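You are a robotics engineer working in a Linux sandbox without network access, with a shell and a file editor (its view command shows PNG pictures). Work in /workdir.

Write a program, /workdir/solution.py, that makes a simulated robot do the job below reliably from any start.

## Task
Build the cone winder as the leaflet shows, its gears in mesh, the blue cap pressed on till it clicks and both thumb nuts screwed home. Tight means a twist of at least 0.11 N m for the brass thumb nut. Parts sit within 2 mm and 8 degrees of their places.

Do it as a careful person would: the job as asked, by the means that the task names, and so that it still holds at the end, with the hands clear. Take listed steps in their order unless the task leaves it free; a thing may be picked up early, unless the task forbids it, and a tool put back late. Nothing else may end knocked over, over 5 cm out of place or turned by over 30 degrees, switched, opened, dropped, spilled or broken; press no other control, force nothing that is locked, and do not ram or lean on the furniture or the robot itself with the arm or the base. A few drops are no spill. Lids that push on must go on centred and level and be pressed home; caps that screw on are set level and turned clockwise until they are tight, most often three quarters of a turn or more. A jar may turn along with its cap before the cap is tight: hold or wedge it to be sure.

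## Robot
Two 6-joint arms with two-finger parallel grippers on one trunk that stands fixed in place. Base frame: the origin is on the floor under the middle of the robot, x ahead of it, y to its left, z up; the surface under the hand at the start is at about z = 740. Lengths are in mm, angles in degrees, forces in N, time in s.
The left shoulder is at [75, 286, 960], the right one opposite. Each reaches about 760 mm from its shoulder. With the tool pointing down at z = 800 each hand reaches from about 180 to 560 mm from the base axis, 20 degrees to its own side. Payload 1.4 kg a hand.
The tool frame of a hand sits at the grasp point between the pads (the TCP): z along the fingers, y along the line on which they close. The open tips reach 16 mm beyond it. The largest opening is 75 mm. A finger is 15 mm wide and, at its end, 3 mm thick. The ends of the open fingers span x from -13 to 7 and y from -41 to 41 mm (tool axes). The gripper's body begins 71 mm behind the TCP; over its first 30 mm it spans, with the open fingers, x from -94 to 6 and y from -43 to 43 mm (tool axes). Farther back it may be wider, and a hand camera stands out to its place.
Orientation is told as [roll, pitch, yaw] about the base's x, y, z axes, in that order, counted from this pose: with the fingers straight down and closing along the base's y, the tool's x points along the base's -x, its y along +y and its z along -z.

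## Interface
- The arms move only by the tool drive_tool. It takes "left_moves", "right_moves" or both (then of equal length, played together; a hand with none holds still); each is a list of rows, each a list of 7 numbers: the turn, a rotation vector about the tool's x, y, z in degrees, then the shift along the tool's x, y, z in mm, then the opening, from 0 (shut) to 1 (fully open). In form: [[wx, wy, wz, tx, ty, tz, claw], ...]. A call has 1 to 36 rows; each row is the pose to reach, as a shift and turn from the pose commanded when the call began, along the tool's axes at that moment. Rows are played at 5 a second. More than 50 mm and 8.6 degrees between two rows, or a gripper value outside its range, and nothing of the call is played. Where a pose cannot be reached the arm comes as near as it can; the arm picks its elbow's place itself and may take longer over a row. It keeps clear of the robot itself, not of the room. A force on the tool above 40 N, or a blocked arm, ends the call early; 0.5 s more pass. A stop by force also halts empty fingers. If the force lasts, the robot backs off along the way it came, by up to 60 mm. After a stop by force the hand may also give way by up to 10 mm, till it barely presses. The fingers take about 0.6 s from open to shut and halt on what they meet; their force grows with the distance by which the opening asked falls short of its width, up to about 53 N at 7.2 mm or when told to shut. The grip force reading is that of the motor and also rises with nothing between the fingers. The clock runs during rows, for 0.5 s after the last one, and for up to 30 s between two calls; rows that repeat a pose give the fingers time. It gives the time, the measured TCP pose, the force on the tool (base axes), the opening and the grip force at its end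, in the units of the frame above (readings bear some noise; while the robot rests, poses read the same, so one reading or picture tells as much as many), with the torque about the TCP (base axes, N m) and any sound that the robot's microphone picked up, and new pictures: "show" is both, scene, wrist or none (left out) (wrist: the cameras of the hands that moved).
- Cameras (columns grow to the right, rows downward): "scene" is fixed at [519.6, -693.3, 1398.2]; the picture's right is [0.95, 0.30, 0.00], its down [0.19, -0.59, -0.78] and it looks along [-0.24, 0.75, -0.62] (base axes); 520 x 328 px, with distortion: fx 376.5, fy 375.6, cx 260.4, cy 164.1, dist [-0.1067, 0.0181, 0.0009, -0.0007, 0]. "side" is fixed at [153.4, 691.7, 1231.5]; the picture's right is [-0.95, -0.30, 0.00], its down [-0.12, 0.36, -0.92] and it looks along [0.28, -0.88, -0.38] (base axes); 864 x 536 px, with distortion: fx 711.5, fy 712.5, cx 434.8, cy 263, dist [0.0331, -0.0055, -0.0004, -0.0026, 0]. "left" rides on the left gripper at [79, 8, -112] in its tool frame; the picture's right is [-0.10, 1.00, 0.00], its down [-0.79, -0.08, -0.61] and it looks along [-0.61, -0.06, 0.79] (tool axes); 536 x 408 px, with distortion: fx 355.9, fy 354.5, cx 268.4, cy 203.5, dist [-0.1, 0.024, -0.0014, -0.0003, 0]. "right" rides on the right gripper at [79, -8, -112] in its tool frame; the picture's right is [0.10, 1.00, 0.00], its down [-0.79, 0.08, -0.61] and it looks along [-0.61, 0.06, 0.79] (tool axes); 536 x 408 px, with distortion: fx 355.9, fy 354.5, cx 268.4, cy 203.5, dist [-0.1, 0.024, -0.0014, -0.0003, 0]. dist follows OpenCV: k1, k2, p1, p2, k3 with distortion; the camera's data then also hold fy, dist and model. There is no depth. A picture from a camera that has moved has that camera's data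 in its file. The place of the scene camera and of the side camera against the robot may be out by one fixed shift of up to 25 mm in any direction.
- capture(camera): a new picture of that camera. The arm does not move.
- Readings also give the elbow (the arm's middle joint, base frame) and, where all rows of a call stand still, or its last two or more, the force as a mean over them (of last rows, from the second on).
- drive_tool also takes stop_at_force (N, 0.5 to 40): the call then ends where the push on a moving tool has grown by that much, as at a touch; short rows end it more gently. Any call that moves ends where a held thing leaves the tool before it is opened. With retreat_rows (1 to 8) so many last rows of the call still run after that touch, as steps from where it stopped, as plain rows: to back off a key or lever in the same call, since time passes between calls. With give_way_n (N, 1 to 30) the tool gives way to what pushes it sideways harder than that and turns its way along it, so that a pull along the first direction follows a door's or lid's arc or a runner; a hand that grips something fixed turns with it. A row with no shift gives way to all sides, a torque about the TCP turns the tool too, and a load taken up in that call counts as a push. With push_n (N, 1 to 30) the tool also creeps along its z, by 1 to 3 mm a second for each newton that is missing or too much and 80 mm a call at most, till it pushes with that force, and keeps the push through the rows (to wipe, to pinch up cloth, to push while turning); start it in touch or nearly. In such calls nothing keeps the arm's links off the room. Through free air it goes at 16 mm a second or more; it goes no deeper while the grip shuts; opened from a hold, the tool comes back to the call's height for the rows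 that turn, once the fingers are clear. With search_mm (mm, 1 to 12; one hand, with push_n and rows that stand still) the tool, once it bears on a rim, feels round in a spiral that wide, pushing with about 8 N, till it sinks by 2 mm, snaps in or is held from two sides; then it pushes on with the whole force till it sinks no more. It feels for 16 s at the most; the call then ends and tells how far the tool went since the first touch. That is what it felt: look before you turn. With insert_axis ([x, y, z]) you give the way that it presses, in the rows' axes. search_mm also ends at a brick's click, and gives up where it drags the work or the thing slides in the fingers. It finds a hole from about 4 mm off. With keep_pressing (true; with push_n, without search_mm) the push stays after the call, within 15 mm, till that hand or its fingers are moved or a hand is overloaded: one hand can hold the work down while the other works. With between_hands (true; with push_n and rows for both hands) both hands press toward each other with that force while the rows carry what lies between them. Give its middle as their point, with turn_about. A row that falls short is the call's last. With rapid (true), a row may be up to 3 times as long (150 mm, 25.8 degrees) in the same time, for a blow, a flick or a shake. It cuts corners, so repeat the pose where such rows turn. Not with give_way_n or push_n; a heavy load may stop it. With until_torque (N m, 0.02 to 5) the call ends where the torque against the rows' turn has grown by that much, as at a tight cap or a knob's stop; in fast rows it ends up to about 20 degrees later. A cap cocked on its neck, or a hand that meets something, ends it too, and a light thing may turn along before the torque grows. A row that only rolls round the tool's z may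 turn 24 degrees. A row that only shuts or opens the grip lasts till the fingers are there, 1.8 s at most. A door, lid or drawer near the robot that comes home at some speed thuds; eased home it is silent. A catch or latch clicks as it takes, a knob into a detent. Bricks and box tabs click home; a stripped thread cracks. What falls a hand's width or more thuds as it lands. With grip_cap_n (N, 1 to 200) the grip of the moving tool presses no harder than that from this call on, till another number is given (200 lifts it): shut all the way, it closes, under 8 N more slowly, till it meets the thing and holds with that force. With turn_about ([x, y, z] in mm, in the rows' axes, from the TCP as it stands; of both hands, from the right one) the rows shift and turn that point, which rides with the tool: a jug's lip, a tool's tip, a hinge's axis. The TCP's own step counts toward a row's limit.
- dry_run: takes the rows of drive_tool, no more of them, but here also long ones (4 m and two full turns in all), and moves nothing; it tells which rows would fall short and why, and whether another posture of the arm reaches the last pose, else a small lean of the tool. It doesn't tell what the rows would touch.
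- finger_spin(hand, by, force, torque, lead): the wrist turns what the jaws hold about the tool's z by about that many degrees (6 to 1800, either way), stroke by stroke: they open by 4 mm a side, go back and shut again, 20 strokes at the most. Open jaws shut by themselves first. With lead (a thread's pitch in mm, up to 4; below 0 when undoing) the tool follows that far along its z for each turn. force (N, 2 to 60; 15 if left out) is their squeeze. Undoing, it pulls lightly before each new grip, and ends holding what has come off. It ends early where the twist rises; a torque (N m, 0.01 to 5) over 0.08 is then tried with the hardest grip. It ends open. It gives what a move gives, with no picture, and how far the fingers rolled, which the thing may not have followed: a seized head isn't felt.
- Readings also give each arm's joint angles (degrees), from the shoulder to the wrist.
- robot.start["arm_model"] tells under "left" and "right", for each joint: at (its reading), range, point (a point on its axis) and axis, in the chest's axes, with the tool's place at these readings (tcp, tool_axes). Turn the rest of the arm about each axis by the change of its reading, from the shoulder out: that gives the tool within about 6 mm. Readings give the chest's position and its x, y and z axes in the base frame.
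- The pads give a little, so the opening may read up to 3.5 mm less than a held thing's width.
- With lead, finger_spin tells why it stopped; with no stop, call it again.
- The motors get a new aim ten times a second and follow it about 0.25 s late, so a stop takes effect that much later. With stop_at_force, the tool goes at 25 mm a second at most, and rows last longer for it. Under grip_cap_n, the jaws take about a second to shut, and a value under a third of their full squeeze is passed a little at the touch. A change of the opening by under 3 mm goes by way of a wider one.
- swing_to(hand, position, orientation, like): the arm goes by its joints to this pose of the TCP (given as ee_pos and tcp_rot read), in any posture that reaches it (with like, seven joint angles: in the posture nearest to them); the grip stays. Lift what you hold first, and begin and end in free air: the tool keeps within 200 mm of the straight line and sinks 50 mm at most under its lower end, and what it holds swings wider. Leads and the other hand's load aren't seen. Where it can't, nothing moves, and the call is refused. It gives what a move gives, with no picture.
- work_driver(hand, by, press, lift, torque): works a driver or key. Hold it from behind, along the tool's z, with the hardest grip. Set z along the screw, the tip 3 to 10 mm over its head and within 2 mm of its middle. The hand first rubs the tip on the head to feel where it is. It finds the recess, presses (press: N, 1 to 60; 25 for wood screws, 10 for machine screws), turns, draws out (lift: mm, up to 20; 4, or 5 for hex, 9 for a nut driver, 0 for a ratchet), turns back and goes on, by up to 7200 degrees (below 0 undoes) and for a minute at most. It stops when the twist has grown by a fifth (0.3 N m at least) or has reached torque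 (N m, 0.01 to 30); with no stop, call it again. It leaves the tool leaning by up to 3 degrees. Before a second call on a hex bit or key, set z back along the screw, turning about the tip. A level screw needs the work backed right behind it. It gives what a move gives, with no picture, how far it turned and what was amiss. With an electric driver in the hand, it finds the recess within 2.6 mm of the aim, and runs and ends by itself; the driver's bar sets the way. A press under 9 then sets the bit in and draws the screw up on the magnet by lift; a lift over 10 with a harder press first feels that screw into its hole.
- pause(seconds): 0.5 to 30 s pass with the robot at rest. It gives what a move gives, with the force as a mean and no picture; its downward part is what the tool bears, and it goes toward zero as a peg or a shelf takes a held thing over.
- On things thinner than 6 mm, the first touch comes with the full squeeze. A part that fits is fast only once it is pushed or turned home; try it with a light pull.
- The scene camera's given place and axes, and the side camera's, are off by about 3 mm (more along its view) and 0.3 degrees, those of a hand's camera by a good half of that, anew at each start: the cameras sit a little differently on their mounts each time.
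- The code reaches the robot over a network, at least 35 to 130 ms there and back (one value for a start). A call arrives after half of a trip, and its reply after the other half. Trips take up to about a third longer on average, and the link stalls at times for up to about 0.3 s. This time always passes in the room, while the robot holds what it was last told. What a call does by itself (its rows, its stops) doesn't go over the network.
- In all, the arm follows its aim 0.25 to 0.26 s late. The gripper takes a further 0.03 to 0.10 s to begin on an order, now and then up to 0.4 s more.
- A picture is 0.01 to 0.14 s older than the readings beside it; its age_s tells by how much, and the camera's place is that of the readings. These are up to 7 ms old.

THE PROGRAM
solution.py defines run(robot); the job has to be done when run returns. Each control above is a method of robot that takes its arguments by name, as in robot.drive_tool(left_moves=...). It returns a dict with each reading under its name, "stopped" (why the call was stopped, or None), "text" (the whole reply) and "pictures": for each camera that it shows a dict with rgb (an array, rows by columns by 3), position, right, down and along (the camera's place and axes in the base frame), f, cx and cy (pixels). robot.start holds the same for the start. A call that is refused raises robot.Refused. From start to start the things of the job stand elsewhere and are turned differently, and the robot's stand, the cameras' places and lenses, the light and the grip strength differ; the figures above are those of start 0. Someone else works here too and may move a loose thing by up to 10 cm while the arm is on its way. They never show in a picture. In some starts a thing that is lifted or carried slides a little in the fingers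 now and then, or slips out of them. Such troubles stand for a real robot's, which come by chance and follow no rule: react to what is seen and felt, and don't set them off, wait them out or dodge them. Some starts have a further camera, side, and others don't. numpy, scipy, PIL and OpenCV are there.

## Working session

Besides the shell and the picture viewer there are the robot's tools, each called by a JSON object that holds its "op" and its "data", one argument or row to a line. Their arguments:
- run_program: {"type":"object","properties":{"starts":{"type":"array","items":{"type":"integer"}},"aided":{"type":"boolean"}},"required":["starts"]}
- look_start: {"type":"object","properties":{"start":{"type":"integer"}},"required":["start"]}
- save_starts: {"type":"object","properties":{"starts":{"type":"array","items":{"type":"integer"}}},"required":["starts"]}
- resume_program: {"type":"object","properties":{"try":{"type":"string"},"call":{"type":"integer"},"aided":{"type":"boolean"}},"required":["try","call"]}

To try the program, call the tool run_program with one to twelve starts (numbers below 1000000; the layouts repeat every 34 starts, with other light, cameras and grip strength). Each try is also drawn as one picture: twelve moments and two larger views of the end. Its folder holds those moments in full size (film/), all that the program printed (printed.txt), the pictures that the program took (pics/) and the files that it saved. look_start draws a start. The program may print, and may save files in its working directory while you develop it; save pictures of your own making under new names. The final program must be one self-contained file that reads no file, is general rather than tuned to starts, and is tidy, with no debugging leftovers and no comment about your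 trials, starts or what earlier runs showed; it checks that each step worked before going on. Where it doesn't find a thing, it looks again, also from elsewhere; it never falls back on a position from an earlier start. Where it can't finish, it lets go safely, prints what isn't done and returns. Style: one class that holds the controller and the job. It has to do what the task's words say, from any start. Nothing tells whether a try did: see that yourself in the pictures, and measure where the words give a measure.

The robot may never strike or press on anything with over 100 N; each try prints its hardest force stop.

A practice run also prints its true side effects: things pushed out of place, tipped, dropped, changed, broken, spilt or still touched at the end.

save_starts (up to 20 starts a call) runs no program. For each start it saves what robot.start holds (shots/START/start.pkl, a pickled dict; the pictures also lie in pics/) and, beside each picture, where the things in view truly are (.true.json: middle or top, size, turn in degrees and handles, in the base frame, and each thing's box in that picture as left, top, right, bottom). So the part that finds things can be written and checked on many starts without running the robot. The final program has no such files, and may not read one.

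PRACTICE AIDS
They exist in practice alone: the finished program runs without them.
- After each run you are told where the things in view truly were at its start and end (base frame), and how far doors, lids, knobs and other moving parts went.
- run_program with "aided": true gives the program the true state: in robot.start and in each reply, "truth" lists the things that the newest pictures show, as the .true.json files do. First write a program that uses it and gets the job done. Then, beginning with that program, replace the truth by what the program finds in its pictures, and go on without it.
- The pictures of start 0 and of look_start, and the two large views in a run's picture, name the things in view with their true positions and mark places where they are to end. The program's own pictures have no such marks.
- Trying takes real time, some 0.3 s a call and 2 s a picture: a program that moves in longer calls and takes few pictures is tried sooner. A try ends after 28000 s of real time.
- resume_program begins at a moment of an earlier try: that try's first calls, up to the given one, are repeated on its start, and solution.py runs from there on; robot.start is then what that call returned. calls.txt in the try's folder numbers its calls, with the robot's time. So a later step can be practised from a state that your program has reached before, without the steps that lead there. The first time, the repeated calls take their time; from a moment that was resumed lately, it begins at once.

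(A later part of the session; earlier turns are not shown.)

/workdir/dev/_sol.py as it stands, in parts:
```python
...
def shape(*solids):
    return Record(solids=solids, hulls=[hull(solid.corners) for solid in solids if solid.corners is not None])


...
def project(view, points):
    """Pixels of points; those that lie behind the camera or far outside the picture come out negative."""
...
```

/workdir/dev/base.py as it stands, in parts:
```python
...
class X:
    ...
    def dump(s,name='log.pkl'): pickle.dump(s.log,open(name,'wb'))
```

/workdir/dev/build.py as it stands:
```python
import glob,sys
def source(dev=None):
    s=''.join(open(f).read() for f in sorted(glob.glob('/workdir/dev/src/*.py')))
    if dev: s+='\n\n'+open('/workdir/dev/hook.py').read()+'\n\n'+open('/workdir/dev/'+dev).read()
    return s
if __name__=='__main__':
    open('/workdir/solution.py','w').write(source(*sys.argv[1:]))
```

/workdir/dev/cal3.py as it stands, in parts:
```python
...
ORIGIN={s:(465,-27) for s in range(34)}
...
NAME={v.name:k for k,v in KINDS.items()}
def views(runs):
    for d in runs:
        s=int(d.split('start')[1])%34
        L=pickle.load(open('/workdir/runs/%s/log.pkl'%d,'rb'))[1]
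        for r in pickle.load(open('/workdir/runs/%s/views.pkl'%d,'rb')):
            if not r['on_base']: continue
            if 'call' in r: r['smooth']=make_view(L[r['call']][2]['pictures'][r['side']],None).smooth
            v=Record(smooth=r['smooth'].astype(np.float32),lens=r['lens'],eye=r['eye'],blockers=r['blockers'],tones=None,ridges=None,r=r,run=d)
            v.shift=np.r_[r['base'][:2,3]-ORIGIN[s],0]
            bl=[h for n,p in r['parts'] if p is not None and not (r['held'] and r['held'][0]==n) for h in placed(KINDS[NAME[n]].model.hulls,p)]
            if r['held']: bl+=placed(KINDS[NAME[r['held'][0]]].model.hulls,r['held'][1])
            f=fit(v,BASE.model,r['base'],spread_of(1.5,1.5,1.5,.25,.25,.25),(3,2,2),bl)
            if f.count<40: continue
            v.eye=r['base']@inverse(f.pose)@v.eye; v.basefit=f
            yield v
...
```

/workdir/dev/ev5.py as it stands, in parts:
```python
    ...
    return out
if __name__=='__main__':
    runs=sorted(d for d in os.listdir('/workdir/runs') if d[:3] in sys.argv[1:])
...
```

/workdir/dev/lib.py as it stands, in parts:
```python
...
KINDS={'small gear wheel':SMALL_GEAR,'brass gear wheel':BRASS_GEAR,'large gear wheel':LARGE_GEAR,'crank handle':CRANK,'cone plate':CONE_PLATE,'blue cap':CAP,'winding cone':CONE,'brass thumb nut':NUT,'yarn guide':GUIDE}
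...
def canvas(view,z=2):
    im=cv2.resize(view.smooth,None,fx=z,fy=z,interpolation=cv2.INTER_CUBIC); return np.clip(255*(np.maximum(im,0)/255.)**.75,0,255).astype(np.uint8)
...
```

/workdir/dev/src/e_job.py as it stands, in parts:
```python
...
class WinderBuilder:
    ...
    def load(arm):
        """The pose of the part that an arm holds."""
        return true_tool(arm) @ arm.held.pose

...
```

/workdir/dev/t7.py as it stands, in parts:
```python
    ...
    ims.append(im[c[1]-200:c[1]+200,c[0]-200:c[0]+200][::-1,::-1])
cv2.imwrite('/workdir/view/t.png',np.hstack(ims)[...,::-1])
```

{"op": "run_program", "data": {
  "starts": [63,64,65,66,67,68,69,70,71,72,73,74],
  "aided": true
}}

```text
start 63: the program ran to its end; ended at 405 s after 263 calls; force stops 0; side effects: none; picture: runs/029_start63/film.png
truly, at the start (base frame, mm): large gear wheel middle [557.0, 126.0, 763.0], turned -80.0 degrees; brass gear wheel middle [535.0, -302.0, 749.0], turned -78.0 degrees; small gear wheel middle [514.0, -235.0, 762.0], turned -81.0 degrees; crank handle middle [404.0, 94.0, 766.0], turned -77.0 degrees; cone plate middle [342.0, -81.0, 746.0], turned -81.0 degrees; winding cone middle [376.0, -225.0, 770.0], turned -84.0 degrees; yarn guide middle [432.0, -305.0, 787.0], turned -54.0 degrees; brass thumb nut middle [373.0, -6.0, 747.0], turned -98.0 degrees; brass thumb nut middle [472.0, 61.0, 747.0], turned -105.0 degrees; blue cap middle [320.0, 68.0, 747.0], turned -61.0 degrees; black peg middle [430.0, 295.0, 761.0], turned -90.0 degrees; black peg middle [430.0, 255.0, 761.0], turned -90.0 degrees; black peg middle [430.0, 215.0, 761.0], turned -90.0 degrees; black peg middle [470.0, 295.0, 761.0], turned -90.0 degrees; black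 peg middle [470.0, 255.0, 761.0], turned -90.0 degrees; black peg middle [470.0, 215.0, 761.0], turned -90.0 degrees
truly, at the end (base frame, mm): large gear wheel middle [515.0, -24.0, 779.0], turned -87.0 degrees; brass gear wheel middle [515.0, -85.0, 765.0], turned 1.0 degrees; small gear wheel middle [515.0, -123.0, 778.0], turned -102.0 degrees; crank handle middle [514.0, 2.0, 815.0], turned -87.0 degrees; cone plate middle [515.0, -123.0, 796.0], turned -12.0 degrees; winding cone middle [515.0, -123.0, 832.0], turned -84.0 degrees; yarn guide middle [432.0, -300.0, 787.0], turned -59.0 degrees; brass thumb nut middle [472.0, -76.0, 761.0], turned -98.0 degrees; brass thumb nut middle [483.0, 47.0, 747.0], turned -98.0 degrees; blue cap middle [515.0, -85.0, 782.0], turned -8.0 degrees; black peg middle [430.0, 215.0, 761.0], turned -90.0 degrees; black peg middle [470.0, 215.0, 761.0], turned -90.0 degrees; black peg middle [510.0, 215.0, 761.0], turned -90.0 degrees; black peg middle [430.0, 255.0, 761.0], turned -90.0 degrees; black peg middle [470.0, 255.0, 761.0], turned -90.0 degrees; black peg middle [550.0, 215.0, 761.0], turned -90.0 degrees
end 405.1

start 64: the program ran to its end; ended at 430 s after 290 calls; force stops 0; side effects: none; picture: runs/029_start64/film.png
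truly, at the start (base frame, mm): large gear wheel middle [575.0, 100.0, 763.0], turned -82.0 degrees; brass gear wheel middle [569.0, -273.0, 749.0], turned -77.0 degrees; small gear wheel middle [490.0, -274.0, 762.0], turned -97.0 degrees; crank handle middle [435.0, 136.0, 766.0], turned -103.0 degrees; cone plate middle [384.0, -123.0, 746.0], turned -58.0 degrees; winding cone middle [355.0, -225.0, 770.0], turned -76.0 degrees; yarn guide middle [360.0, -311.0, 787.0], turned -102.0 degrees; brass thumb nut middle [407.0, 26.0, 747.0], turned -109.0 degrees; brass thumb nut middle [366.0, -36.0, 747.0], turned -59.0 degrees; blue cap middle [286.0, -3.0, 747.0], turned -126.0 degrees; black peg middle [430.0, 295.0, 761.0], turned -90.0 degrees; black peg middle [430.0, 255.0, 761.0], turned -90.0 degrees; black peg middle [470.0, 295.0, 761.0], turned -90.0 degrees; black peg middle [470.0, 255.0, 761.0], turned -90.0 degrees; black peg middle [430.0, 215.0, 761.0], turned -90.0 degrees; black peg middle [510.0, 295.0, 761.0], turned -90.0 degrees
truly, at the end (base frame, mm): large gear wheel middle [563.0, 107.0, 763.0], turned -81.0 degrees; brass gear wheel middle [357.0, -76.0, 749.0], turned -26.0 degrees; small gear wheel middle [487.0, -101.0, 768.0], turned 47.0 degrees; crank handle middle [446.0, 123.0, 766.0], turned -102.0 degrees; cone plate middle [386.0, -122.0, 746.0], turned -58.0 degrees; winding cone middle [505.0, -156.0, 784.0], turned -78.0 degrees; yarn guide middle [359.0, -306.0, 787.0], turned -119.0 degrees; brass thumb nut middle [415.0, 22.0, 747.0], turned -110.0 degrees; brass thumb nut middle [364.0, -37.0, 747.0], turned -66.0 degrees; blue cap middle [459.0, -71.0, 761.0], turned -30.0 degrees; black peg middle [430.0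, 215.0, 761.0], turned -90.0 degrees; black peg middle [470.0, 215.0, 761.0], turned -90.0 degrees; black peg middle [430.0, 255.0, 761.0], turned -90.0 degrees; black peg middle [510.0, 215.0, 761.0], turned -90.0 degrees; black peg middle [470.0, 255.0, 761.0], turned -90.0 degrees; black peg middle [430.0, 295.0, 761.0], turned -90.0 degrees
end 429.7

start 65: the program ran to its end; ended at 551 s after 384 calls; force stops 0; side effects: none; picture: runs/029_start65/film.png
truly, at the start (base frame, mm): large gear wheel middle [464.0, 158.0, 763.0], turned -107.0 degrees; brass gear wheel middle [520.0, -241.0, 749.0], turned -87.0 degrees; small gear wheel middle [493.0, -177.0, 762.0], turned -106.0 degrees; crank handle middle [347.0, 90.0, 766.0], turned -105.0 degrees; cone plate middle [317.0, -119.0, 746.0], turned -95.0 degrees; winding cone middle [365.0, -269.0, 770.0], turned -63.0 degrees; yarn guide middle [306.0, -263.0, 787.0], turned -109.0 degrees; brass thumb nut middle [243.0, 13.0, 747.0], turned -93.0 degrees; brass thumb nut middle [326.0, -28.0, 747.0], turned -58.0 degrees; blue cap middle [285.0, 162.0, 747.0], turned -106.0 degrees; black peg middle [380.0, 265.0, 761.0], turned -90.0 degrees; black peg middle [420.0, 265.0, 761.0], turned -90.0 degrees; black peg middle [380.0, 305.0, 761.0], turned -90.0 degrees; black peg middle [460.0, 265.0, 761.0], turned -90.0 degrees; black peg middle [420.0, 305.0, 761.0], turned -90.0 degrees; black peg middle [380.0, 345.0, 761.0], turned -90.0 degrees
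truly, at the end (base frame, mm): large gear wheel middle [465.0, 26.0, 779.0], turned -89.0 degrees; brass gear wheel middle [465.0, -35.0, 765.0], turned 6.0 degrees; small gear wheel middle [465.0, -73.0, 778.0], turned -108.0 degrees; crank handle middle [465.0, 52.0, 815.0], turned -89.0 degrees; cone plate middle [393.0, -44.0, 755.0], turned -90.0 degrees; winding cone middle [484.0, -214.0, 757.0], turned -110.0 degrees; yarn guide middle [368.0, -183.0, 753.0], turned 58.0 degrees; brass thumb nut middle [243.0, 15.0, 747.0], turned -92.0 degrees; brass thumb nut middle [324.0, -25.0, 747.0], turned -58.0 degrees; blue cap middle [465.0, -35.0, 782.0], turned -26.0 degrees; black peg middle [380.0, 345.0, 761.0], turned -90.0 degrees; black peg middle [380.0, 305.0, 761.0], turned -90.0 degrees; black peg middle [420.0, 345.0, 761.0], turned -90.0 degrees; black peg middle [420.0, 305.0, 761.0], turned -90.0 degrees; black peg middle [380.0, 265.0, 761.0], turned -90.0 degrees; black peg middle [460.0, 345.0, 761.0], turned -90.0 degrees
end 551.3

start 66: the program ran to its end; ended at 381 s after 255 calls; force stops 0; side effects: none; picture: runs/029_start66/film.png
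truly, at the start (base frame, mm): large gear wheel middle [498.0, 146.0, 763.0], turned -111.0 degrees; brass gear wheel middle [513.0, -234.0, 749.0], turned -72.0 degrees; small gear wheel middle [388.0, -184.0, 762.0], turned -78.0 degrees; crank handle middle [402.0, 150.0, 766.0], turned -85.0 degrees; cone plate middle [293.0, -7.0, 746.0], turned -120.0 degrees; winding cone middle [416.0, -273.0, 770.0], turned -101.0 degrees; yarn guide middle [290.0, -259.0, 787.0], turned -83.0 degrees; brass thumb nut middle [256.0, -78.0, 747.0], turned -52.0 degrees; brass thumb nut middle [361.0, 74.0, 747.0], turned -85.0 degrees; blue cap middle [345.0, 225.0, 747.0], turned -116.0 degrees; black peg middle [380.0, 265.0, 761.0], turned -90.0 degrees; black peg middle [420.0, 265.0, 761.0], turned -90.0 degrees; black peg middle [380.0, 305.0, 761.0], turned -90.0 degrees; black peg middle [460.0, 265.0, 761.0], turned -90.0 degrees; black peg middle [420.0, 305.0, 761.0], turned -90.0 degrees; black peg middle [380.0, 345.0, 761.0], turned -90.0 degrees
truly, at the end (base frame, mm): large gear wheel middle [486.0, 67.0, 777.0], turned -98.0 degrees; brass gear wheel middle [465.0, -35.0, 765.0], turned -18.0 degrees; small gear wheel middle [465.0, -73.0, 778.0], turned -79.0 degrees; crank handle middle [427.0, 98.0, 778.0], turned -89.0 degrees; cone plate middle [331.0, 13.0, 746.0], turned -154.0 degrees; winding cone middle [489.0, -253.0, 757.0], turned -88.0 degrees; yarn guide middle [250.0, -194.0, 753.0], turned 168.0 degrees; brass thumb nut middle [395.0, -18.0, 752.0], turned -6.0 degrees; brass thumb nut middle [360.0, 71.0, 747.0], turned -85.0 degrees; blue cap middle [319.0, 241.0, 747.0], turned -108.0 degrees; black peg middle [380.0, 345.0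, 761.0], turned -90.0 degrees; black peg middle [380.0, 305.0, 761.0], turned -90.0 degrees; black peg middle [420.0, 345.0, 761.0], turned -90.0 degrees; black peg middle [420.0, 305.0, 761.0], turned -90.0 degrees; black peg middle [380.0, 265.0, 761.0], turned -90.0 degrees; black peg middle [460.0, 345.0, 761.0], turned -90.0 degrees
end 381.1

start 67: the program ran to its end; ended at 543 s after 347 calls; force stops 0; side effects: none; picture: runs/029_start67/film.png
truly, at the start (base frame, mm): large gear wheel middle [526.0, 158.0, 763.0], turned -92.0 degrees; brass gear wheel middle [523.0, -201.0, 749.0], turned -102.0 degrees; small gear wheel middle [402.0, -184.0, 762.0], turned -70.0 degrees; crank handle middle [384.0, 150.0, 766.0], turned -81.0 degrees; cone plate middle [298.0, -104.0, 746.0], turned -87.0 degrees; winding cone middle [339.0, -236.0, 770.0], turned -76.0 degrees; yarn guide middle [351.0, -293.0, 787.0], turned -87.0 degrees; brass thumb nut middle [332.0, 34.0, 747.0], turned -79.0 degrees; brass thumb nut middle [362.0, -27.0, 747.0], turned -126.0 degrees; blue cap middle [298.0, 136.0, 747.0], turned -52.0 degrees; black peg middle [380.0, 265.0, 761.0], turned -90.0 degrees; black peg middle [420.0, 265.0, 761.0], turned -90.0 degrees; black peg middle [380.0, 305.0, 761.0], turned -90.0 degrees; black peg middle [460.0, 265.0, 761.0], turned -90.0 degrees; black peg middle [420.0, 305.0, 761.0], turned -90.0 degrees; black peg middle [380.0, 345.0, 761.0], turned -90.0 degrees
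truly, at the end (base frame, mm): large gear wheel middle [465.0, 26.0, 779.0], turned -91.0 degrees; brass gear wheel middle [465.0, -35.0, 765.0], turned -26.0 degrees; small gear wheel middle [465.0, -72.0, 778.0], turned -70.0 degrees; crank handle middle [466.0, 52.0, 815.0], turned -91.0 degrees; cone plate middle [465.0, -73.0, 796.0], turned -70.0 degrees; winding cone middle [267.0, -334.0, 757.0], turned -30.0 degrees; yarn guide middle [288.0, -209.0, 753.0], turned 150.0 degrees; brass thumb nut middle [328.0, 29.0, 747.0], turned -79.0 degrees; brass thumb nut middle [387.0, -21.0, 747.0], turned -126.0 degrees; blue cap middle [465.0, -35.0, 782.0], turned 36.0 degrees; black peg middle [380.0, 345.0, 761.0], turned -90.0 degrees; black peg middle [380.0, 305.0, 761.0], turned -90.0 degrees; black peg middle [420.0, 345.0, 761.0], turned -90.0 degrees; black peg middle [420.0, 305.0, 761.0], turned -90.0 degrees; black peg middle [380.0, 265.0, 761.0], turned -90.0 degrees; black peg middle [460.0, 345.0, 761.0], turned -90.0 degrees
end 543.1

start 68: the program ran to its end; ended at 365 s after 242 calls; force stops 0; side effects: none; picture: runs/029_start68/film.png
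truly, at the start (base frame, mm): large gear wheel middle [471.0, 161.0, 763.0], turned -103.0 degrees; brass gear wheel middle [479.0, -189.0, 749.0], turned -75.0 degrees; small gear wheel middle [411.0, -185.0, 762.0], turned -79.0 degrees; crank handle middle [365.0, 159.0, 766.0], turned -115.0 degrees; cone plate middle [288.0, -140.0, 746.0], turned -59.0 degrees; winding cone middle [353.0, -243.0, 770.0], turned -81.0 degrees; yarn guide middle [451.0, -284.0, 787.0], turned -124.0 degrees; brass thumb nut middle [374.0, 85.0, 747.0], turned -90.0 degrees; brass thumb nut middle [275.0, 32.0, 747.0], turned -57.0 degrees; blue cap middle [246.0, 96.0, 747.0], turned -71.0 degrees; black peg middle [380.0, 265.0, 761.0], turned -90.0 degrees; black peg middle [420.0, 265.0, 761.0], turned -90.0 degrees; black peg middle [380.0, 305.0, 761.0], turned -90.0 degrees; black peg middle [460.0, 265.0, 761.0], turned -90.0 degrees; black peg middle [420.0, 305.0, 761.0], turned -90.0 degrees; black peg middle [380.0, 345.0, 761.0], turned -90.0 degrees
truly, at the end (base frame, mm): large gear wheel middle [465.0, 26.0, 779.0], turned -90.0 degrees; brass gear wheel middle [465.0, -35.0, 765.0], turned -14.0 degrees; small gear wheel middle [465.0, -73.0, 778.0], turned -79.0 degrees; crank handle middle [465.0, 52.0, 815.0], turned -90.0 degrees; cone plate middle [381.0, -105.0, 753.0], turned -80.0 degrees; winding cone middle [407.0, -178.0, 770.0], turned -81.0 degrees; yarn guide middle [502.0, -231.0, 748.0], turned -133.0 degrees; brass thumb nut middle [409.0, 60.0, 761.0], turned -90.0 degrees; brass thumb nut middle [423.0, -36.0, 761.0], turned -106.0 degrees; blue cap middle [308.0, 91.0, 749.0], turned -104.0 degrees; black peg middle [380.0, 345.0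, 761.0], turned -90.0 degrees; black peg middle [380.0, 305.0, 761.0], turned -90.0 degrees; black peg middle [420.0, 345.0, 761.0], turned -90.0 degrees; black peg middle [420.0, 305.0, 761.0], turned -90.0 degrees; black peg middle [380.0, 265.0, 761.0], turned -90.0 degrees; leaflet middle [705.0, -81.0, 873.0], turned -86.0 degrees
end 364.9

start 69: the program ran to its end; ended at 465 s after 304 calls; force stops 0; side effects: none; picture: runs/029_start69/film.png
truly, at the start (base frame, mm): large gear wheel middle [493.0, 158.0, 763.0], turned -67.0 degrees; brass gear wheel middle [529.0, -244.0, 749.0], turned -68.0 degrees; small gear wheel middle [444.0, -238.0, 762.0], turned -74.0 degrees; crank handle middle [354.0, 154.0, 766.0], turned -108.0 degrees; cone plate middle [294.0, -85.0, 746.0], turned -97.0 degrees; winding cone middle [316.0, -211.0, 770.0], turned -116.0 degrees; yarn guide middle [320.0, -278.0, 787.0], turned -65.0 degrees; brass thumb nut middle [341.0, 50.0, 747.0], turned -121.0 degrees; brass thumb nut middle [277.0, 6.0, 747.0], turned -108.0 degrees; blue cap middle [245.0, 79.0, 747.0], turned -82.0 degrees; black peg middle [380.0, 305.0, 761.0], turned -90.0 degrees; black peg middle [380.0, 265.0, 761.0], turned -90.0 degrees; black peg middle [380.0, 345.0, 761.0], turned -90.0 degrees; black peg middle [420.0, 305.0, 761.0], turned -90.0 degrees; black peg middle [420.0, 265.0, 761.0], turned -90.0 degrees; black peg middle [420.0, 345.0, 761.0], turned -90.0 degrees
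truly, at the end (base frame, mm): large gear wheel middle [465.0, 26.0, 779.0], turned -90.0 degrees; brass gear wheel middle [465.0, -35.0, 765.0], turned 6.0 degrees; small gear wheel middle [465.0, -73.0, 778.0], turned -79.0 degrees; crank handle middle [466.0, 52.0, 815.0], turned -89.0 degrees; cone plate middle [465.0, -73.0, 796.0], turned -79.0 degrees; winding cone middle [313.0, -104.0, 757.0], turned -13.0 degrees; yarn guide middle [276.0, -232.0, 753.0], turned 179.0 degrees; brass thumb nut middle [385.0, 13.0, 747.0], turned -120.0 degrees; brass thumb nut middle [411.0, 3.0, 761.0], turned -86.0 degrees; blue cap middle [465.0, -35.0, 782.0], turned -99.0 degrees; black peg middle [380.0, 345.0, 761.0], turned -90.0 degrees; black peg middle [380.0, 305.0, 761.0], turned -90.0 degrees; black peg middle [420.0, 345.0, 761.0], turned -90.0 degrees; black peg middle [380.0, 265.0, 761.0], turned -90.0 degrees; black peg middle [420.0, 305.0, 761.0], turned -90.0 degrees; black peg middle [460.0, 345.0, 761.0], turned -90.0 degrees
end 465.1

start 70: the program ran to its end; ended at 366 s after 254 calls; force stops 0; side effects: none; picture: runs/029_start70/film.png
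truly, at the start (base frame, mm): large gear wheel middle [607.0, 62.0, 763.0], turned -77.0 degrees; brass gear wheel middle [621.0, -326.0, 749.0], turned -95.0 degrees; small gear wheel middle [485.0, -285.0, 762.0], turned -65.0 degrees; crank handle middle [493.0, 86.0, 766.0], turned -95.0 degrees; cone plate middle [440.0, -183.0, 746.0], turned -101.0 degrees; winding cone middle [478.0, -356.0, 770.0], turned -66.0 degrees; yarn guide middle [369.0, -233.0, 787.0], turned -95.0 degrees; brass thumb nut middle [403.0, -26.0, 747.0], turned -115.0 degrees; brass thumb nut middle [390.0, -121.0, 747.0], turned -97.0 degrees; blue cap middle [346.0, 25.0, 747.0], turned -122.0 degrees; black peg middle [480.0, 165.0, 761.0], turned -90.0 degrees; black peg middle [480.0, 205.0, 761.0], turned -90.0 degrees; black peg middle [520.0, 165.0, 761.0], turned -90.0 degrees; black peg middle [480.0, 245.0, 761.0], turned -90.0 degrees; black peg middle [520.0, 205.0, 761.0], turned -90.0 degrees; black peg middle [560.0, 165.0, 761.0], turned -90.0 degrees
truly, at the end (base frame, mm): large gear wheel middle [565.0, -74.0, 779.0], turned -91.0 degrees; brass gear wheel middle [565.0, -134.0, 765.0], turned -87.0 degrees; small gear wheel middle [565.0, -172.0, 778.0], turned -66.0 degrees; crank handle middle [565.0, -48.0, 815.0], turned -91.0 degrees; cone plate middle [565.0, -172.0, 796.0], turned -66.0 degrees; winding cone middle [454.0, -291.0, 757.0], turned -116.0 degrees; yarn guide middle [397.0, -211.0, 787.0], turned -171.0 degrees; brass thumb nut middle [402.0, -27.0, 747.0], turned -114.0 degrees; brass thumb nut middle [466.0, -86.0, 747.0], turned -87.0 degrees; blue cap middle [565.0, -135.0, 782.0], turned -111.0 degrees; black peg middle [480.0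, 165.0, 761.0], turned -90.0 degrees; black peg middle [520.0, 165.0, 761.0], turned -90.0 degrees; black peg middle [480.0, 205.0, 761.0], turned -90.0 degrees; black peg middle [520.0, 205.0, 761.0], turned -90.0 degrees; black peg middle [560.0, 165.0, 761.0], turned -90.0 degrees; black peg middle [480.0, 245.0, 761.0], turned -90.0 degrees
end 366.2

start 71: the program ran to its end; ended at 411 s after 270 calls; force stops 0; side effects: none; picture: runs/029_start71/film.png
truly, at the start (base frame, mm): large gear wheel middle [482.0, 175.0, 763.0], turned -100.0 degrees; brass gear wheel middle [571.0, -220.0, 749.0], turned -107.0 degrees; small gear wheel middle [452.0, -248.0, 762.0], turned -74.0 degrees; crank handle middle [345.0, 113.0, 766.0], turned -82.0 degrees; cone plate middle [369.0, -153.0, 746.0], turned -56.0 degrees; winding cone middle [285.0, -231.0, 770.0], turned -69.0 degrees; yarn guide middle [339.0, -263.0, 787.0], turned -90.0 degrees; brass thumb nut middle [366.0, 36.0, 747.0], turned -117.0 degrees; brass thumb nut middle [266.0, -14.0, 747.0], turned -88.0 degrees; blue cap middle [240.0, 98.0, 747.0], turned -73.0 degrees; black peg middle [380.0, 305.0, 761.0], turned -90.0 degrees; black peg middle [380.0, 265.0, 761.0], turned -90.0 degrees; black peg middle [380.0, 345.0, 761.0], turned -90.0 degrees; black peg middle [420.0, 305.0, 761.0], turned -90.0 degrees; black peg middle [420.0, 265.0, 761.0], turned -90.0 degrees; black peg middle [420.0, 345.0, 761.0], turned -90.0 degrees
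truly, at the end (base frame, mm): large gear wheel middle [465.0, 26.0, 779.0], turned -91.0 degrees; brass gear wheel middle [465.0, -35.0, 765.0], turned -27.0 degrees; small gear wheel middle [465.0, -73.0, 778.0], turned -68.0 degrees; crank handle middle [466.0, 52.0, 815.0], turned -91.0 degrees; cone plate middle [465.0, -73.0, 796.0], turned -68.0 degrees; winding cone middle [465.0, -73.0, 832.0], turned -171.0 degrees; yarn guide middle [347.0, -210.0, 787.0], turned 63.0 degrees; brass thumb nut middle [380.0, -13.0, 747.0], turned 109.0 degrees; brass thumb nut middle [322.0, -19.0, 747.0], turned -71.0 degrees; blue cap middle [465.0, -35.0, 782.0], turned -98.0 degrees; black peg middle [380.0, 265.0, 761.0], turned -90.0 degrees; black peg middle [420.0, 265.0, 761.0], turned -90.0 degrees; black peg middle [460.0, 265.0, 761.0], turned -90.0 degrees; black peg middle [500.0, 265.0, 761.0], turned -90.0 degrees; black peg middle [380.0, 305.0, 761.0], turned -90.0 degrees; black peg middle [420.0, 305.0, 761.0], turned -90.0 degrees
end 410.7

start 72: the program ran to its end; ended at 361 s after 242 calls; force stops 0; side effects: none; picture: runs/029_start72/film.png
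truly, at the start (base frame, mm): large gear wheel middle [549.0, 148.0, 763.0], turned -72.0 degrees; brass gear wheel middle [606.0, -190.0, 749.0], turned -89.0 degrees; small gear wheel middle [493.0, -206.0, 762.0], turned -103.0 degrees; crank handle middle [469.0, 32.0, 766.0], turned -101.0 degrees; cone plate middle [444.0, -108.0, 746.0], turned -111.0 degrees; winding cone middle [374.0, -221.0, 770.0], turned -83.0 degrees; yarn guide middle [570.0, -277.0, 787.0], turned -58.0 degrees; brass thumb nut middle [358.0, 19.0, 747.0], turned -112.0 degrees; brass thumb nut middle [420.0, 98.0, 747.0], turned -92.0 degrees; blue cap middle [400.0, 151.0, 747.0], turned -66.0 degrees; black peg middle [480.0, 345.0, 761.0], turned -90.0 degrees; black peg middle [480.0, 305.0, 761.0], turned -90.0 degrees; black peg middle [520.0, 345.0, 761.0], turned -90.0 degrees; black peg middle [480.0, 265.0, 761.0], turned -90.0 degrees; black peg middle [520.0, 305.0, 761.0], turned -90.0 degrees; black peg middle [560.0, 345.0, 761.0], turned -90.0 degrees
truly, at the end (base frame, mm): large gear wheel middle [539.0, 149.0, 763.0], turned -68.0 degrees; brass gear wheel middle [602.0, -191.0, 749.0], turned -89.0 degrees; small gear wheel middle [419.0, -101.0, 763.0], turned 98.0 degrees; crank handle middle [466.0, 34.0, 766.0], turned -100.0 degrees; cone plate middle [439.0, -106.0, 746.0], turned -109.0 degrees; winding cone middle [414.0, -187.0, 770.0], turned -73.0 degrees; yarn guide middle [524.0, -239.0, 787.0], turned -8.0 degrees; brass thumb nut middle [356.0, 17.0, 747.0], turned -112.0 degrees; brass thumb nut middle [577.0, 88.0, 751.0], turned 74.0 degrees; blue cap middle [490.0, 35.0, 749.0], turned -74.0 degrees; black peg middle [480.0, 345.0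, 761.0], turned -90.0 degrees; black peg middle [480.0, 305.0, 761.0], turned -90.0 degrees; black peg middle [480.0, 265.0, 761.0], turned -90.0 degrees; black peg middle [520.0, 345.0, 761.0], turned -90.0 degrees; black peg middle [520.0, 305.0, 761.0], turned -90.0 degrees; black peg middle [520.0, 265.0, 761.0], turned -90.0 degrees
end 360.5

start 73: the program ran to its end; ended at 360 s after 247 calls; force stops 0; side effects: none; picture: runs/029_start73/film.png
truly, at the start (base frame, mm): large gear wheel middle [503.0, 167.0, 763.0], turned -107.0 degrees; brass gear wheel middle [506.0, -242.0, 749.0], turned -66.0 degrees; small gear wheel middle [501.0, -172.0, 762.0], turned -96.0 degrees; crank handle middle [371.0, 159.0, 766.0], turned -106.0 degrees; cone plate middle [328.0, -100.0, 746.0], turned -85.0 degrees; winding cone middle [428.0, -238.0, 770.0], turned -85.0 degrees; yarn guide middle [264.0, -193.0, 787.0], turned -107.0 degrees; brass thumb nut middle [259.0, -47.0, 747.0], turned -103.0 degrees; brass thumb nut middle [346.0, 67.0, 747.0], turned -102.0 degrees; blue cap middle [308.0, 146.0, 747.0], turned -66.0 degrees; black peg middle [380.0, 265.0, 761.0], turned -90.0 degrees; black peg middle [420.0, 265.0, 761.0], turned -90.0 degrees; black peg middle [380.0, 305.0, 761.0], turned -90.0 degrees; black peg middle [420.0, 305.0, 761.0], turned -90.0 degrees; black peg middle [460.0, 265.0, 761.0], turned -90.0 degrees; black peg middle [380.0, 345.0, 761.0], turned -90.0 degrees
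truly, at the end (base frame, mm): large gear wheel middle [497.0, 171.0, 763.0], turned -107.0 degrees; brass gear wheel middle [495.0, -153.0, 757.0], turned -27.0 degrees; small gear wheel middle [465.0, -72.0, 778.0], turned -96.0 degrees; crank handle middle [328.0, 151.0, 752.0], turned -100.0 degrees; cone plate middle [330.0, -101.0, 746.0], turned -85.0 degrees; winding cone middle [351.0, -226.0, 757.0], turned -104.0 degrees; yarn guide middle [331.0, -196.0, 753.0], turned 29.0 degrees; brass thumb nut middle [393.0, -34.0, 752.0], turned -83.0 degrees; brass thumb nut middle [346.0, 67.0, 747.0], turned -103.0 degrees; blue cap middle [396.0, 66.0, 747.0], turned 165.0 degrees; black peg middle [380.0, 345.0, 761.0], turned -90.0 degrees; black peg middle [380.0, 305.0, 761.0], turned -90.0 degrees; black peg middle [420.0, 345.0, 761.0], turned -90.0 degrees; black peg middle [380.0, 265.0, 761.0], turned -90.0 degrees; black peg middle [420.0, 305.0, 761.0], turned -90.0 degrees; black peg middle [460.0, 345.0, 761.0], turned -90.0 degrees
end 359.6

start 74: the program ran to its end; ended at 475 s after 309 calls; force stops 0; side effects: none; picture: runs/029_start74/film.png
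truly, at the start (base frame, mm): large gear wheel middle [494.0, 167.0, 763.0], turned -88.0 degrees; brass gear wheel middle [504.0, -219.0, 749.0], turned -91.0 degrees; small gear wheel middle [389.0, -179.0, 762.0], turned -81.0 degrees; crank handle middle [424.0, 184.0, 766.0], turned -90.0 degrees; cone plate middle [321.0, -121.0, 746.0], turned -94.0 degrees; winding cone middle [262.0, -201.0, 770.0], turned -81.0 degrees; yarn guide middle [424.0, -277.0, 787.0], turned -63.0 degrees; brass thumb nut middle [360.0, 65.0, 747.0], turned -90.0 degrees; brass thumb nut middle [303.0, -47.0, 747.0], turned -99.0 degrees; blue cap middle [369.0, 157.0, 747.0], turned -127.0 degrees; black peg middle [380.0, 345.0, 761.0], turned -90.0 degrees; black peg middle [380.0, 305.0, 761.0], turned -90.0 degrees; black peg middle [420.0, 345.0, 761.0], turned -90.0 degrees; black peg middle [420.0, 305.0, 761.0], turned -90.0 degrees; black peg middle [380.0, 265.0, 761.0], turned -90.0 degrees; black peg middle [460.0, 345.0, 761.0], turned -90.0 degrees
truly, at the end (base frame, mm): large gear wheel middle [465.0, 26.0, 779.0], turned -90.0 degrees; brass gear wheel middle [465.0, -35.0, 765.0], turned -33.0 degrees; small gear wheel middle [465.0, -73.0, 778.0], turned -80.0 degrees; crank handle middle [465.0, 52.0, 815.0], turned -90.0 degrees; cone plate middle [388.0, -66.0, 754.0], turned -94.0 degrees; winding cone middle [206.0, -81.0, 757.0], turned 139.0 degrees; yarn guide middle [350.0, -231.0, 753.0], turned -143.0 degrees; brass thumb nut middle [360.0, 64.0, 747.0], turned -90.0 degrees; brass thumb nut middle [363.0, -32.0, 747.0], turned -80.0 degrees; blue cap middle [396.0, 41.0, 749.0], turned -180.0 degrees; black peg middle [380.0, 345.0,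 761.0], turned -90.0 degrees; black peg middle [380.0, 305.0, 761.0], turned -90.0 degrees; black peg middle [420.0, 345.0, 761.0], turned -90.0 degrees; black peg middle [420.0, 305.0, 761.0], turned -90.0 degrees; black peg middle [380.0, 265.0, 761.0], turned -90.0 degrees; black peg middle [460.0, 345.0, 761.0], turned -90.0 degrees
end 475.2
```

```bash
cd /workdir/runs; grep -E "DROP" 028*/log.txt 029*/log.txt | sed -E 's/^0(2[89])_start([0-9]+).log.txt:\[[^]]*\] DROP (.*) lost \[(.*)\] at \[(.*)\] rel \[(.*)\] tilt (.*) foot \[(.*),.*views (.*)/\3|\2|\4|\5|\6|\7|\8|\9/' | python -c "
import sys,numpy as np
R=[l.strip().split('|') for l in sys.stdin]
for k in sorted({r[0] for r in R}):
    if 'unseen' in k: print(k); continue
    print(k+':',' ; '.join('s%s t%s z%d d%d (%d,%d) v%s'%(r[1],r[5],float(r[3].split()[2]),np.linalg.norm(np.array(r[2].split(),float)-np.array(r[3].split()[:2],float)),*np.array(r[4].split(),float),r[7].split()[0]) for r in R if r[0]==k and (int(r[5])>2 or float(r[6])>742)),'| upright on table:',sum(r[0]==k and int(r[5])<=2 and float(r[6])<=742 for r in R))
"; grep -E "FAILED|route" 029*/log.txt | cut -c1-140 | head -20
```

```text
blue cap: s64 t0 z761 d45 (-59,16) v35 ; s68 t86 z749 d127 (-151,113) v33 ; s72 t86 z749 d97 (-74,60) v41 ; s73 t180 z747 d128 (-75,95) v33 ; s74 t88 z749 d112 (-74,74) v47 | upright on table: 4
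brass gear: s62 t180 z749 d141 (-126,52) v14 ; s64 t15 z755 d80 (-162,7) v14 ; s73 t21 z757 d35 (23,-123) v13 | upright on table: 2
cone: s62 t99 z757 d181 (-201,-195) v48 ; s64 t0 z784 d29 (-13,-68) v49 ; s65 t99 z757 d87 (20,-182) v76 ; s66 t99 z757 d89 (27,-222) v53 ; s67 t99 z757 d184 (-194,-298) v72 ; s69 t99 z757 d133 (-157,-80) v63 ; s70 t99 z757 d99 (-122,-153) v47 ; s73 t99 z757 d85 (-119,-196) v47 ; s74 t98 z757 d196 (-264,-47) v59 | upright on table: 2
cone plate: s65 t22 z755 d28 (-70,-12) v70 ; s68 t16 z753 d39 (-78,-82) v39 ; s74 t19 z754 d36 (-82,-32) v53 | upright on table: 6
crank: s66 t29 z778 d81 (-34,128) v28 ; s73 t93 z752 d114 (-143,180) v27 | upright on table: 6
large gear: s62 t11 z770 d86 (4,137) v21 ; s66 t3 z777 d49 (24,97) v23 | upright on table: 5
small gear: s62 t104 z754 d173 (-8,-250) v8 ; s64 t102 z768 d34 (-31,-13) v8 ; s72 t95 z763 d71 (-145,-75) v9 | upright on table: 0
thumb nut: s63 t0 z761 d61 (-40,-1) v56 ; s66 t58 z752 d56 (-66,12) v59 ; s66 t58 z752 d96 (-66,12) v65 ; s68 t0 z761 d43 (-50,82) v53 ; s68 t0 z761 d134 (-50,82) v58 ; s69 t0 z761 d50 (-59,26) v69 ; s70 t180 z747 d98 (-110,51) v53 ; s72 t56 z751 d63 (12,113) v55 ; s73 t90 z752 d82 (-78,-4) v53 ; s73 t90 z752 d81 (-78,-4) v59 | upright on table: 13
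yarn guide: s62 t94 z753 d82 (-126,-192) v55 ; s65 t94 z753 d19 (-95,-151) v99 ; s66 t94 z753 d86 (-211,-163) v71 ; s67 t94 z753 d71 (-173,-173) v94 ; s68 t96 z748 d149 (42,-208) v63 ; s69 t94 z753 d93 (-194,-208) v81 ; s73 t94 z753 d129 (-140,-166) v65 ; s74 t94 z753 d89 (-120,-197) v81 | upright on table: 5
029_start63/log.txt:[48 96/250]   route 3 12 16.50
029_start63/log.txt:[61 117/281]   route 3 12 20.44
029_start64/log.txt:[43 87/229]   route 3 12 14.40
029_start69/log.txt:[78 157/350]   route 3 12 16.46
029_start70/log.txt:[229 332/563] FAILED the thumb nut slipped out of the fingers
029_start72/log.txt:[147 238/437] FAILED the cone plate isn't where it was
029_start73/log.txt:[45 95/261]   route 2 11.24 17.58
```

```bash
cd /workdir/dev; cat > drops.py <<'E'
from lib import *
import glob,re,os
import cal3
from cal3 import ORIGIN,NAME
BYNAME={k.name:k for k in KINDS.values()}
def collect(pat):
    out=[]
    for d in sorted(glob.glob('/workdir/runs/'+pat)):
        s=int(d.split('start')[1]); V={r['n']:r for r in pickle.load(open(d+'/views.pkl','rb'))}; L=pickle.load(open(d+'/log.pkl','rb'))[1]; seen=set()
        for l in open(d+'/log.txt'):
            m=re.search(r'DROP (.*) lost \[(.*?)\] at \[(.*?)\] rel .* tilt (\d+) foot \[(.*?),.*views (\d+) (\d+)',l)
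            if not m or m.group(3) in seen: continue
            seen.add(m.group(3)); vs=[]
            for n in range(int(m.group(6)),int(m.group(7))+1):
                r=dict(V[n]); r['rgb']=L[r['call']][2]['pictures'][r['side']]['rgb']; vs.append(r)
            c=np.array(m.group(3).split(),float); shift=np.r_[vs[0]['base'][:2,3]-ORIGIN[s%34],0]
            out.append(dict(s=s,kind=m.group(1),lost=np.array(m.group(2).split(),float),c=c+shift,shift=shift,tilt=int(m.group(4)),foot=float(m.group(5)),views=vs))
    return out
def mkview(r):
    return Record(smooth=cv2.GaussianBlur(r['rgb'].astype(np.float32),(0,0),.7),lens=r['lens'],eye=r['eye'],blockers=r['blockers'],tones=None,ridges=None,on_base=r['on_base'],r=r)
def centre_in(case,r):
    T=[np.array(t['centre'])+case['shift'] for t in r['truth'] if t['name']==NAME[case['kind']]]
    T=[t for t in T if np.linalg.norm(t-case['c'])<(25 if case['kind']=='thumb nut' else 150)]
    return T[0] if T else None
def crop(im,u,z,h=110):
    c=np.int32(u*z); im=cv2.copyMakeBorder(im,h,h,h,h,0); c=np.clip(c,0,[im.shape[1]-2*h,im.shape[0]-2*h])
    return np.ascontiguousarray(im[c[1]:c[1]+2*h,c[0]:c[0]+2*h][::-1,::-1])
def grid(ims,n,path='/workdir/view/t.png'):
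    ims=list(ims)
    while len(ims)%n: ims.append(ims[0]*0)
    cv2.imwrite(path,np.vstack([np.hstack(ims[i:i+n]) for i in range(0,len(ims),n)])[...,::-1])
if __name__=='__main__':
    C=collect('02[89]_*'); pickle.dump(C,open('drops.pkl','wb')); print(len(C))
    ims=[]
    for i,c in sorted(enumerate(C),key=lambda x:x[1]['kind']):
        if c['tilt']<3 and c['foot']<742: continue
        v=mkview(c['views'][1]); im=crop(canvas(v,1.25),project(v,c['c']),1.25,100); cv2.putText(im,'%d t%d'%(i,c['tilt']),(2,14),0,.5,(255,255,0),1); ims.append(im)
    grid(ims,8)
E
python drops.py
```

```text
85
```

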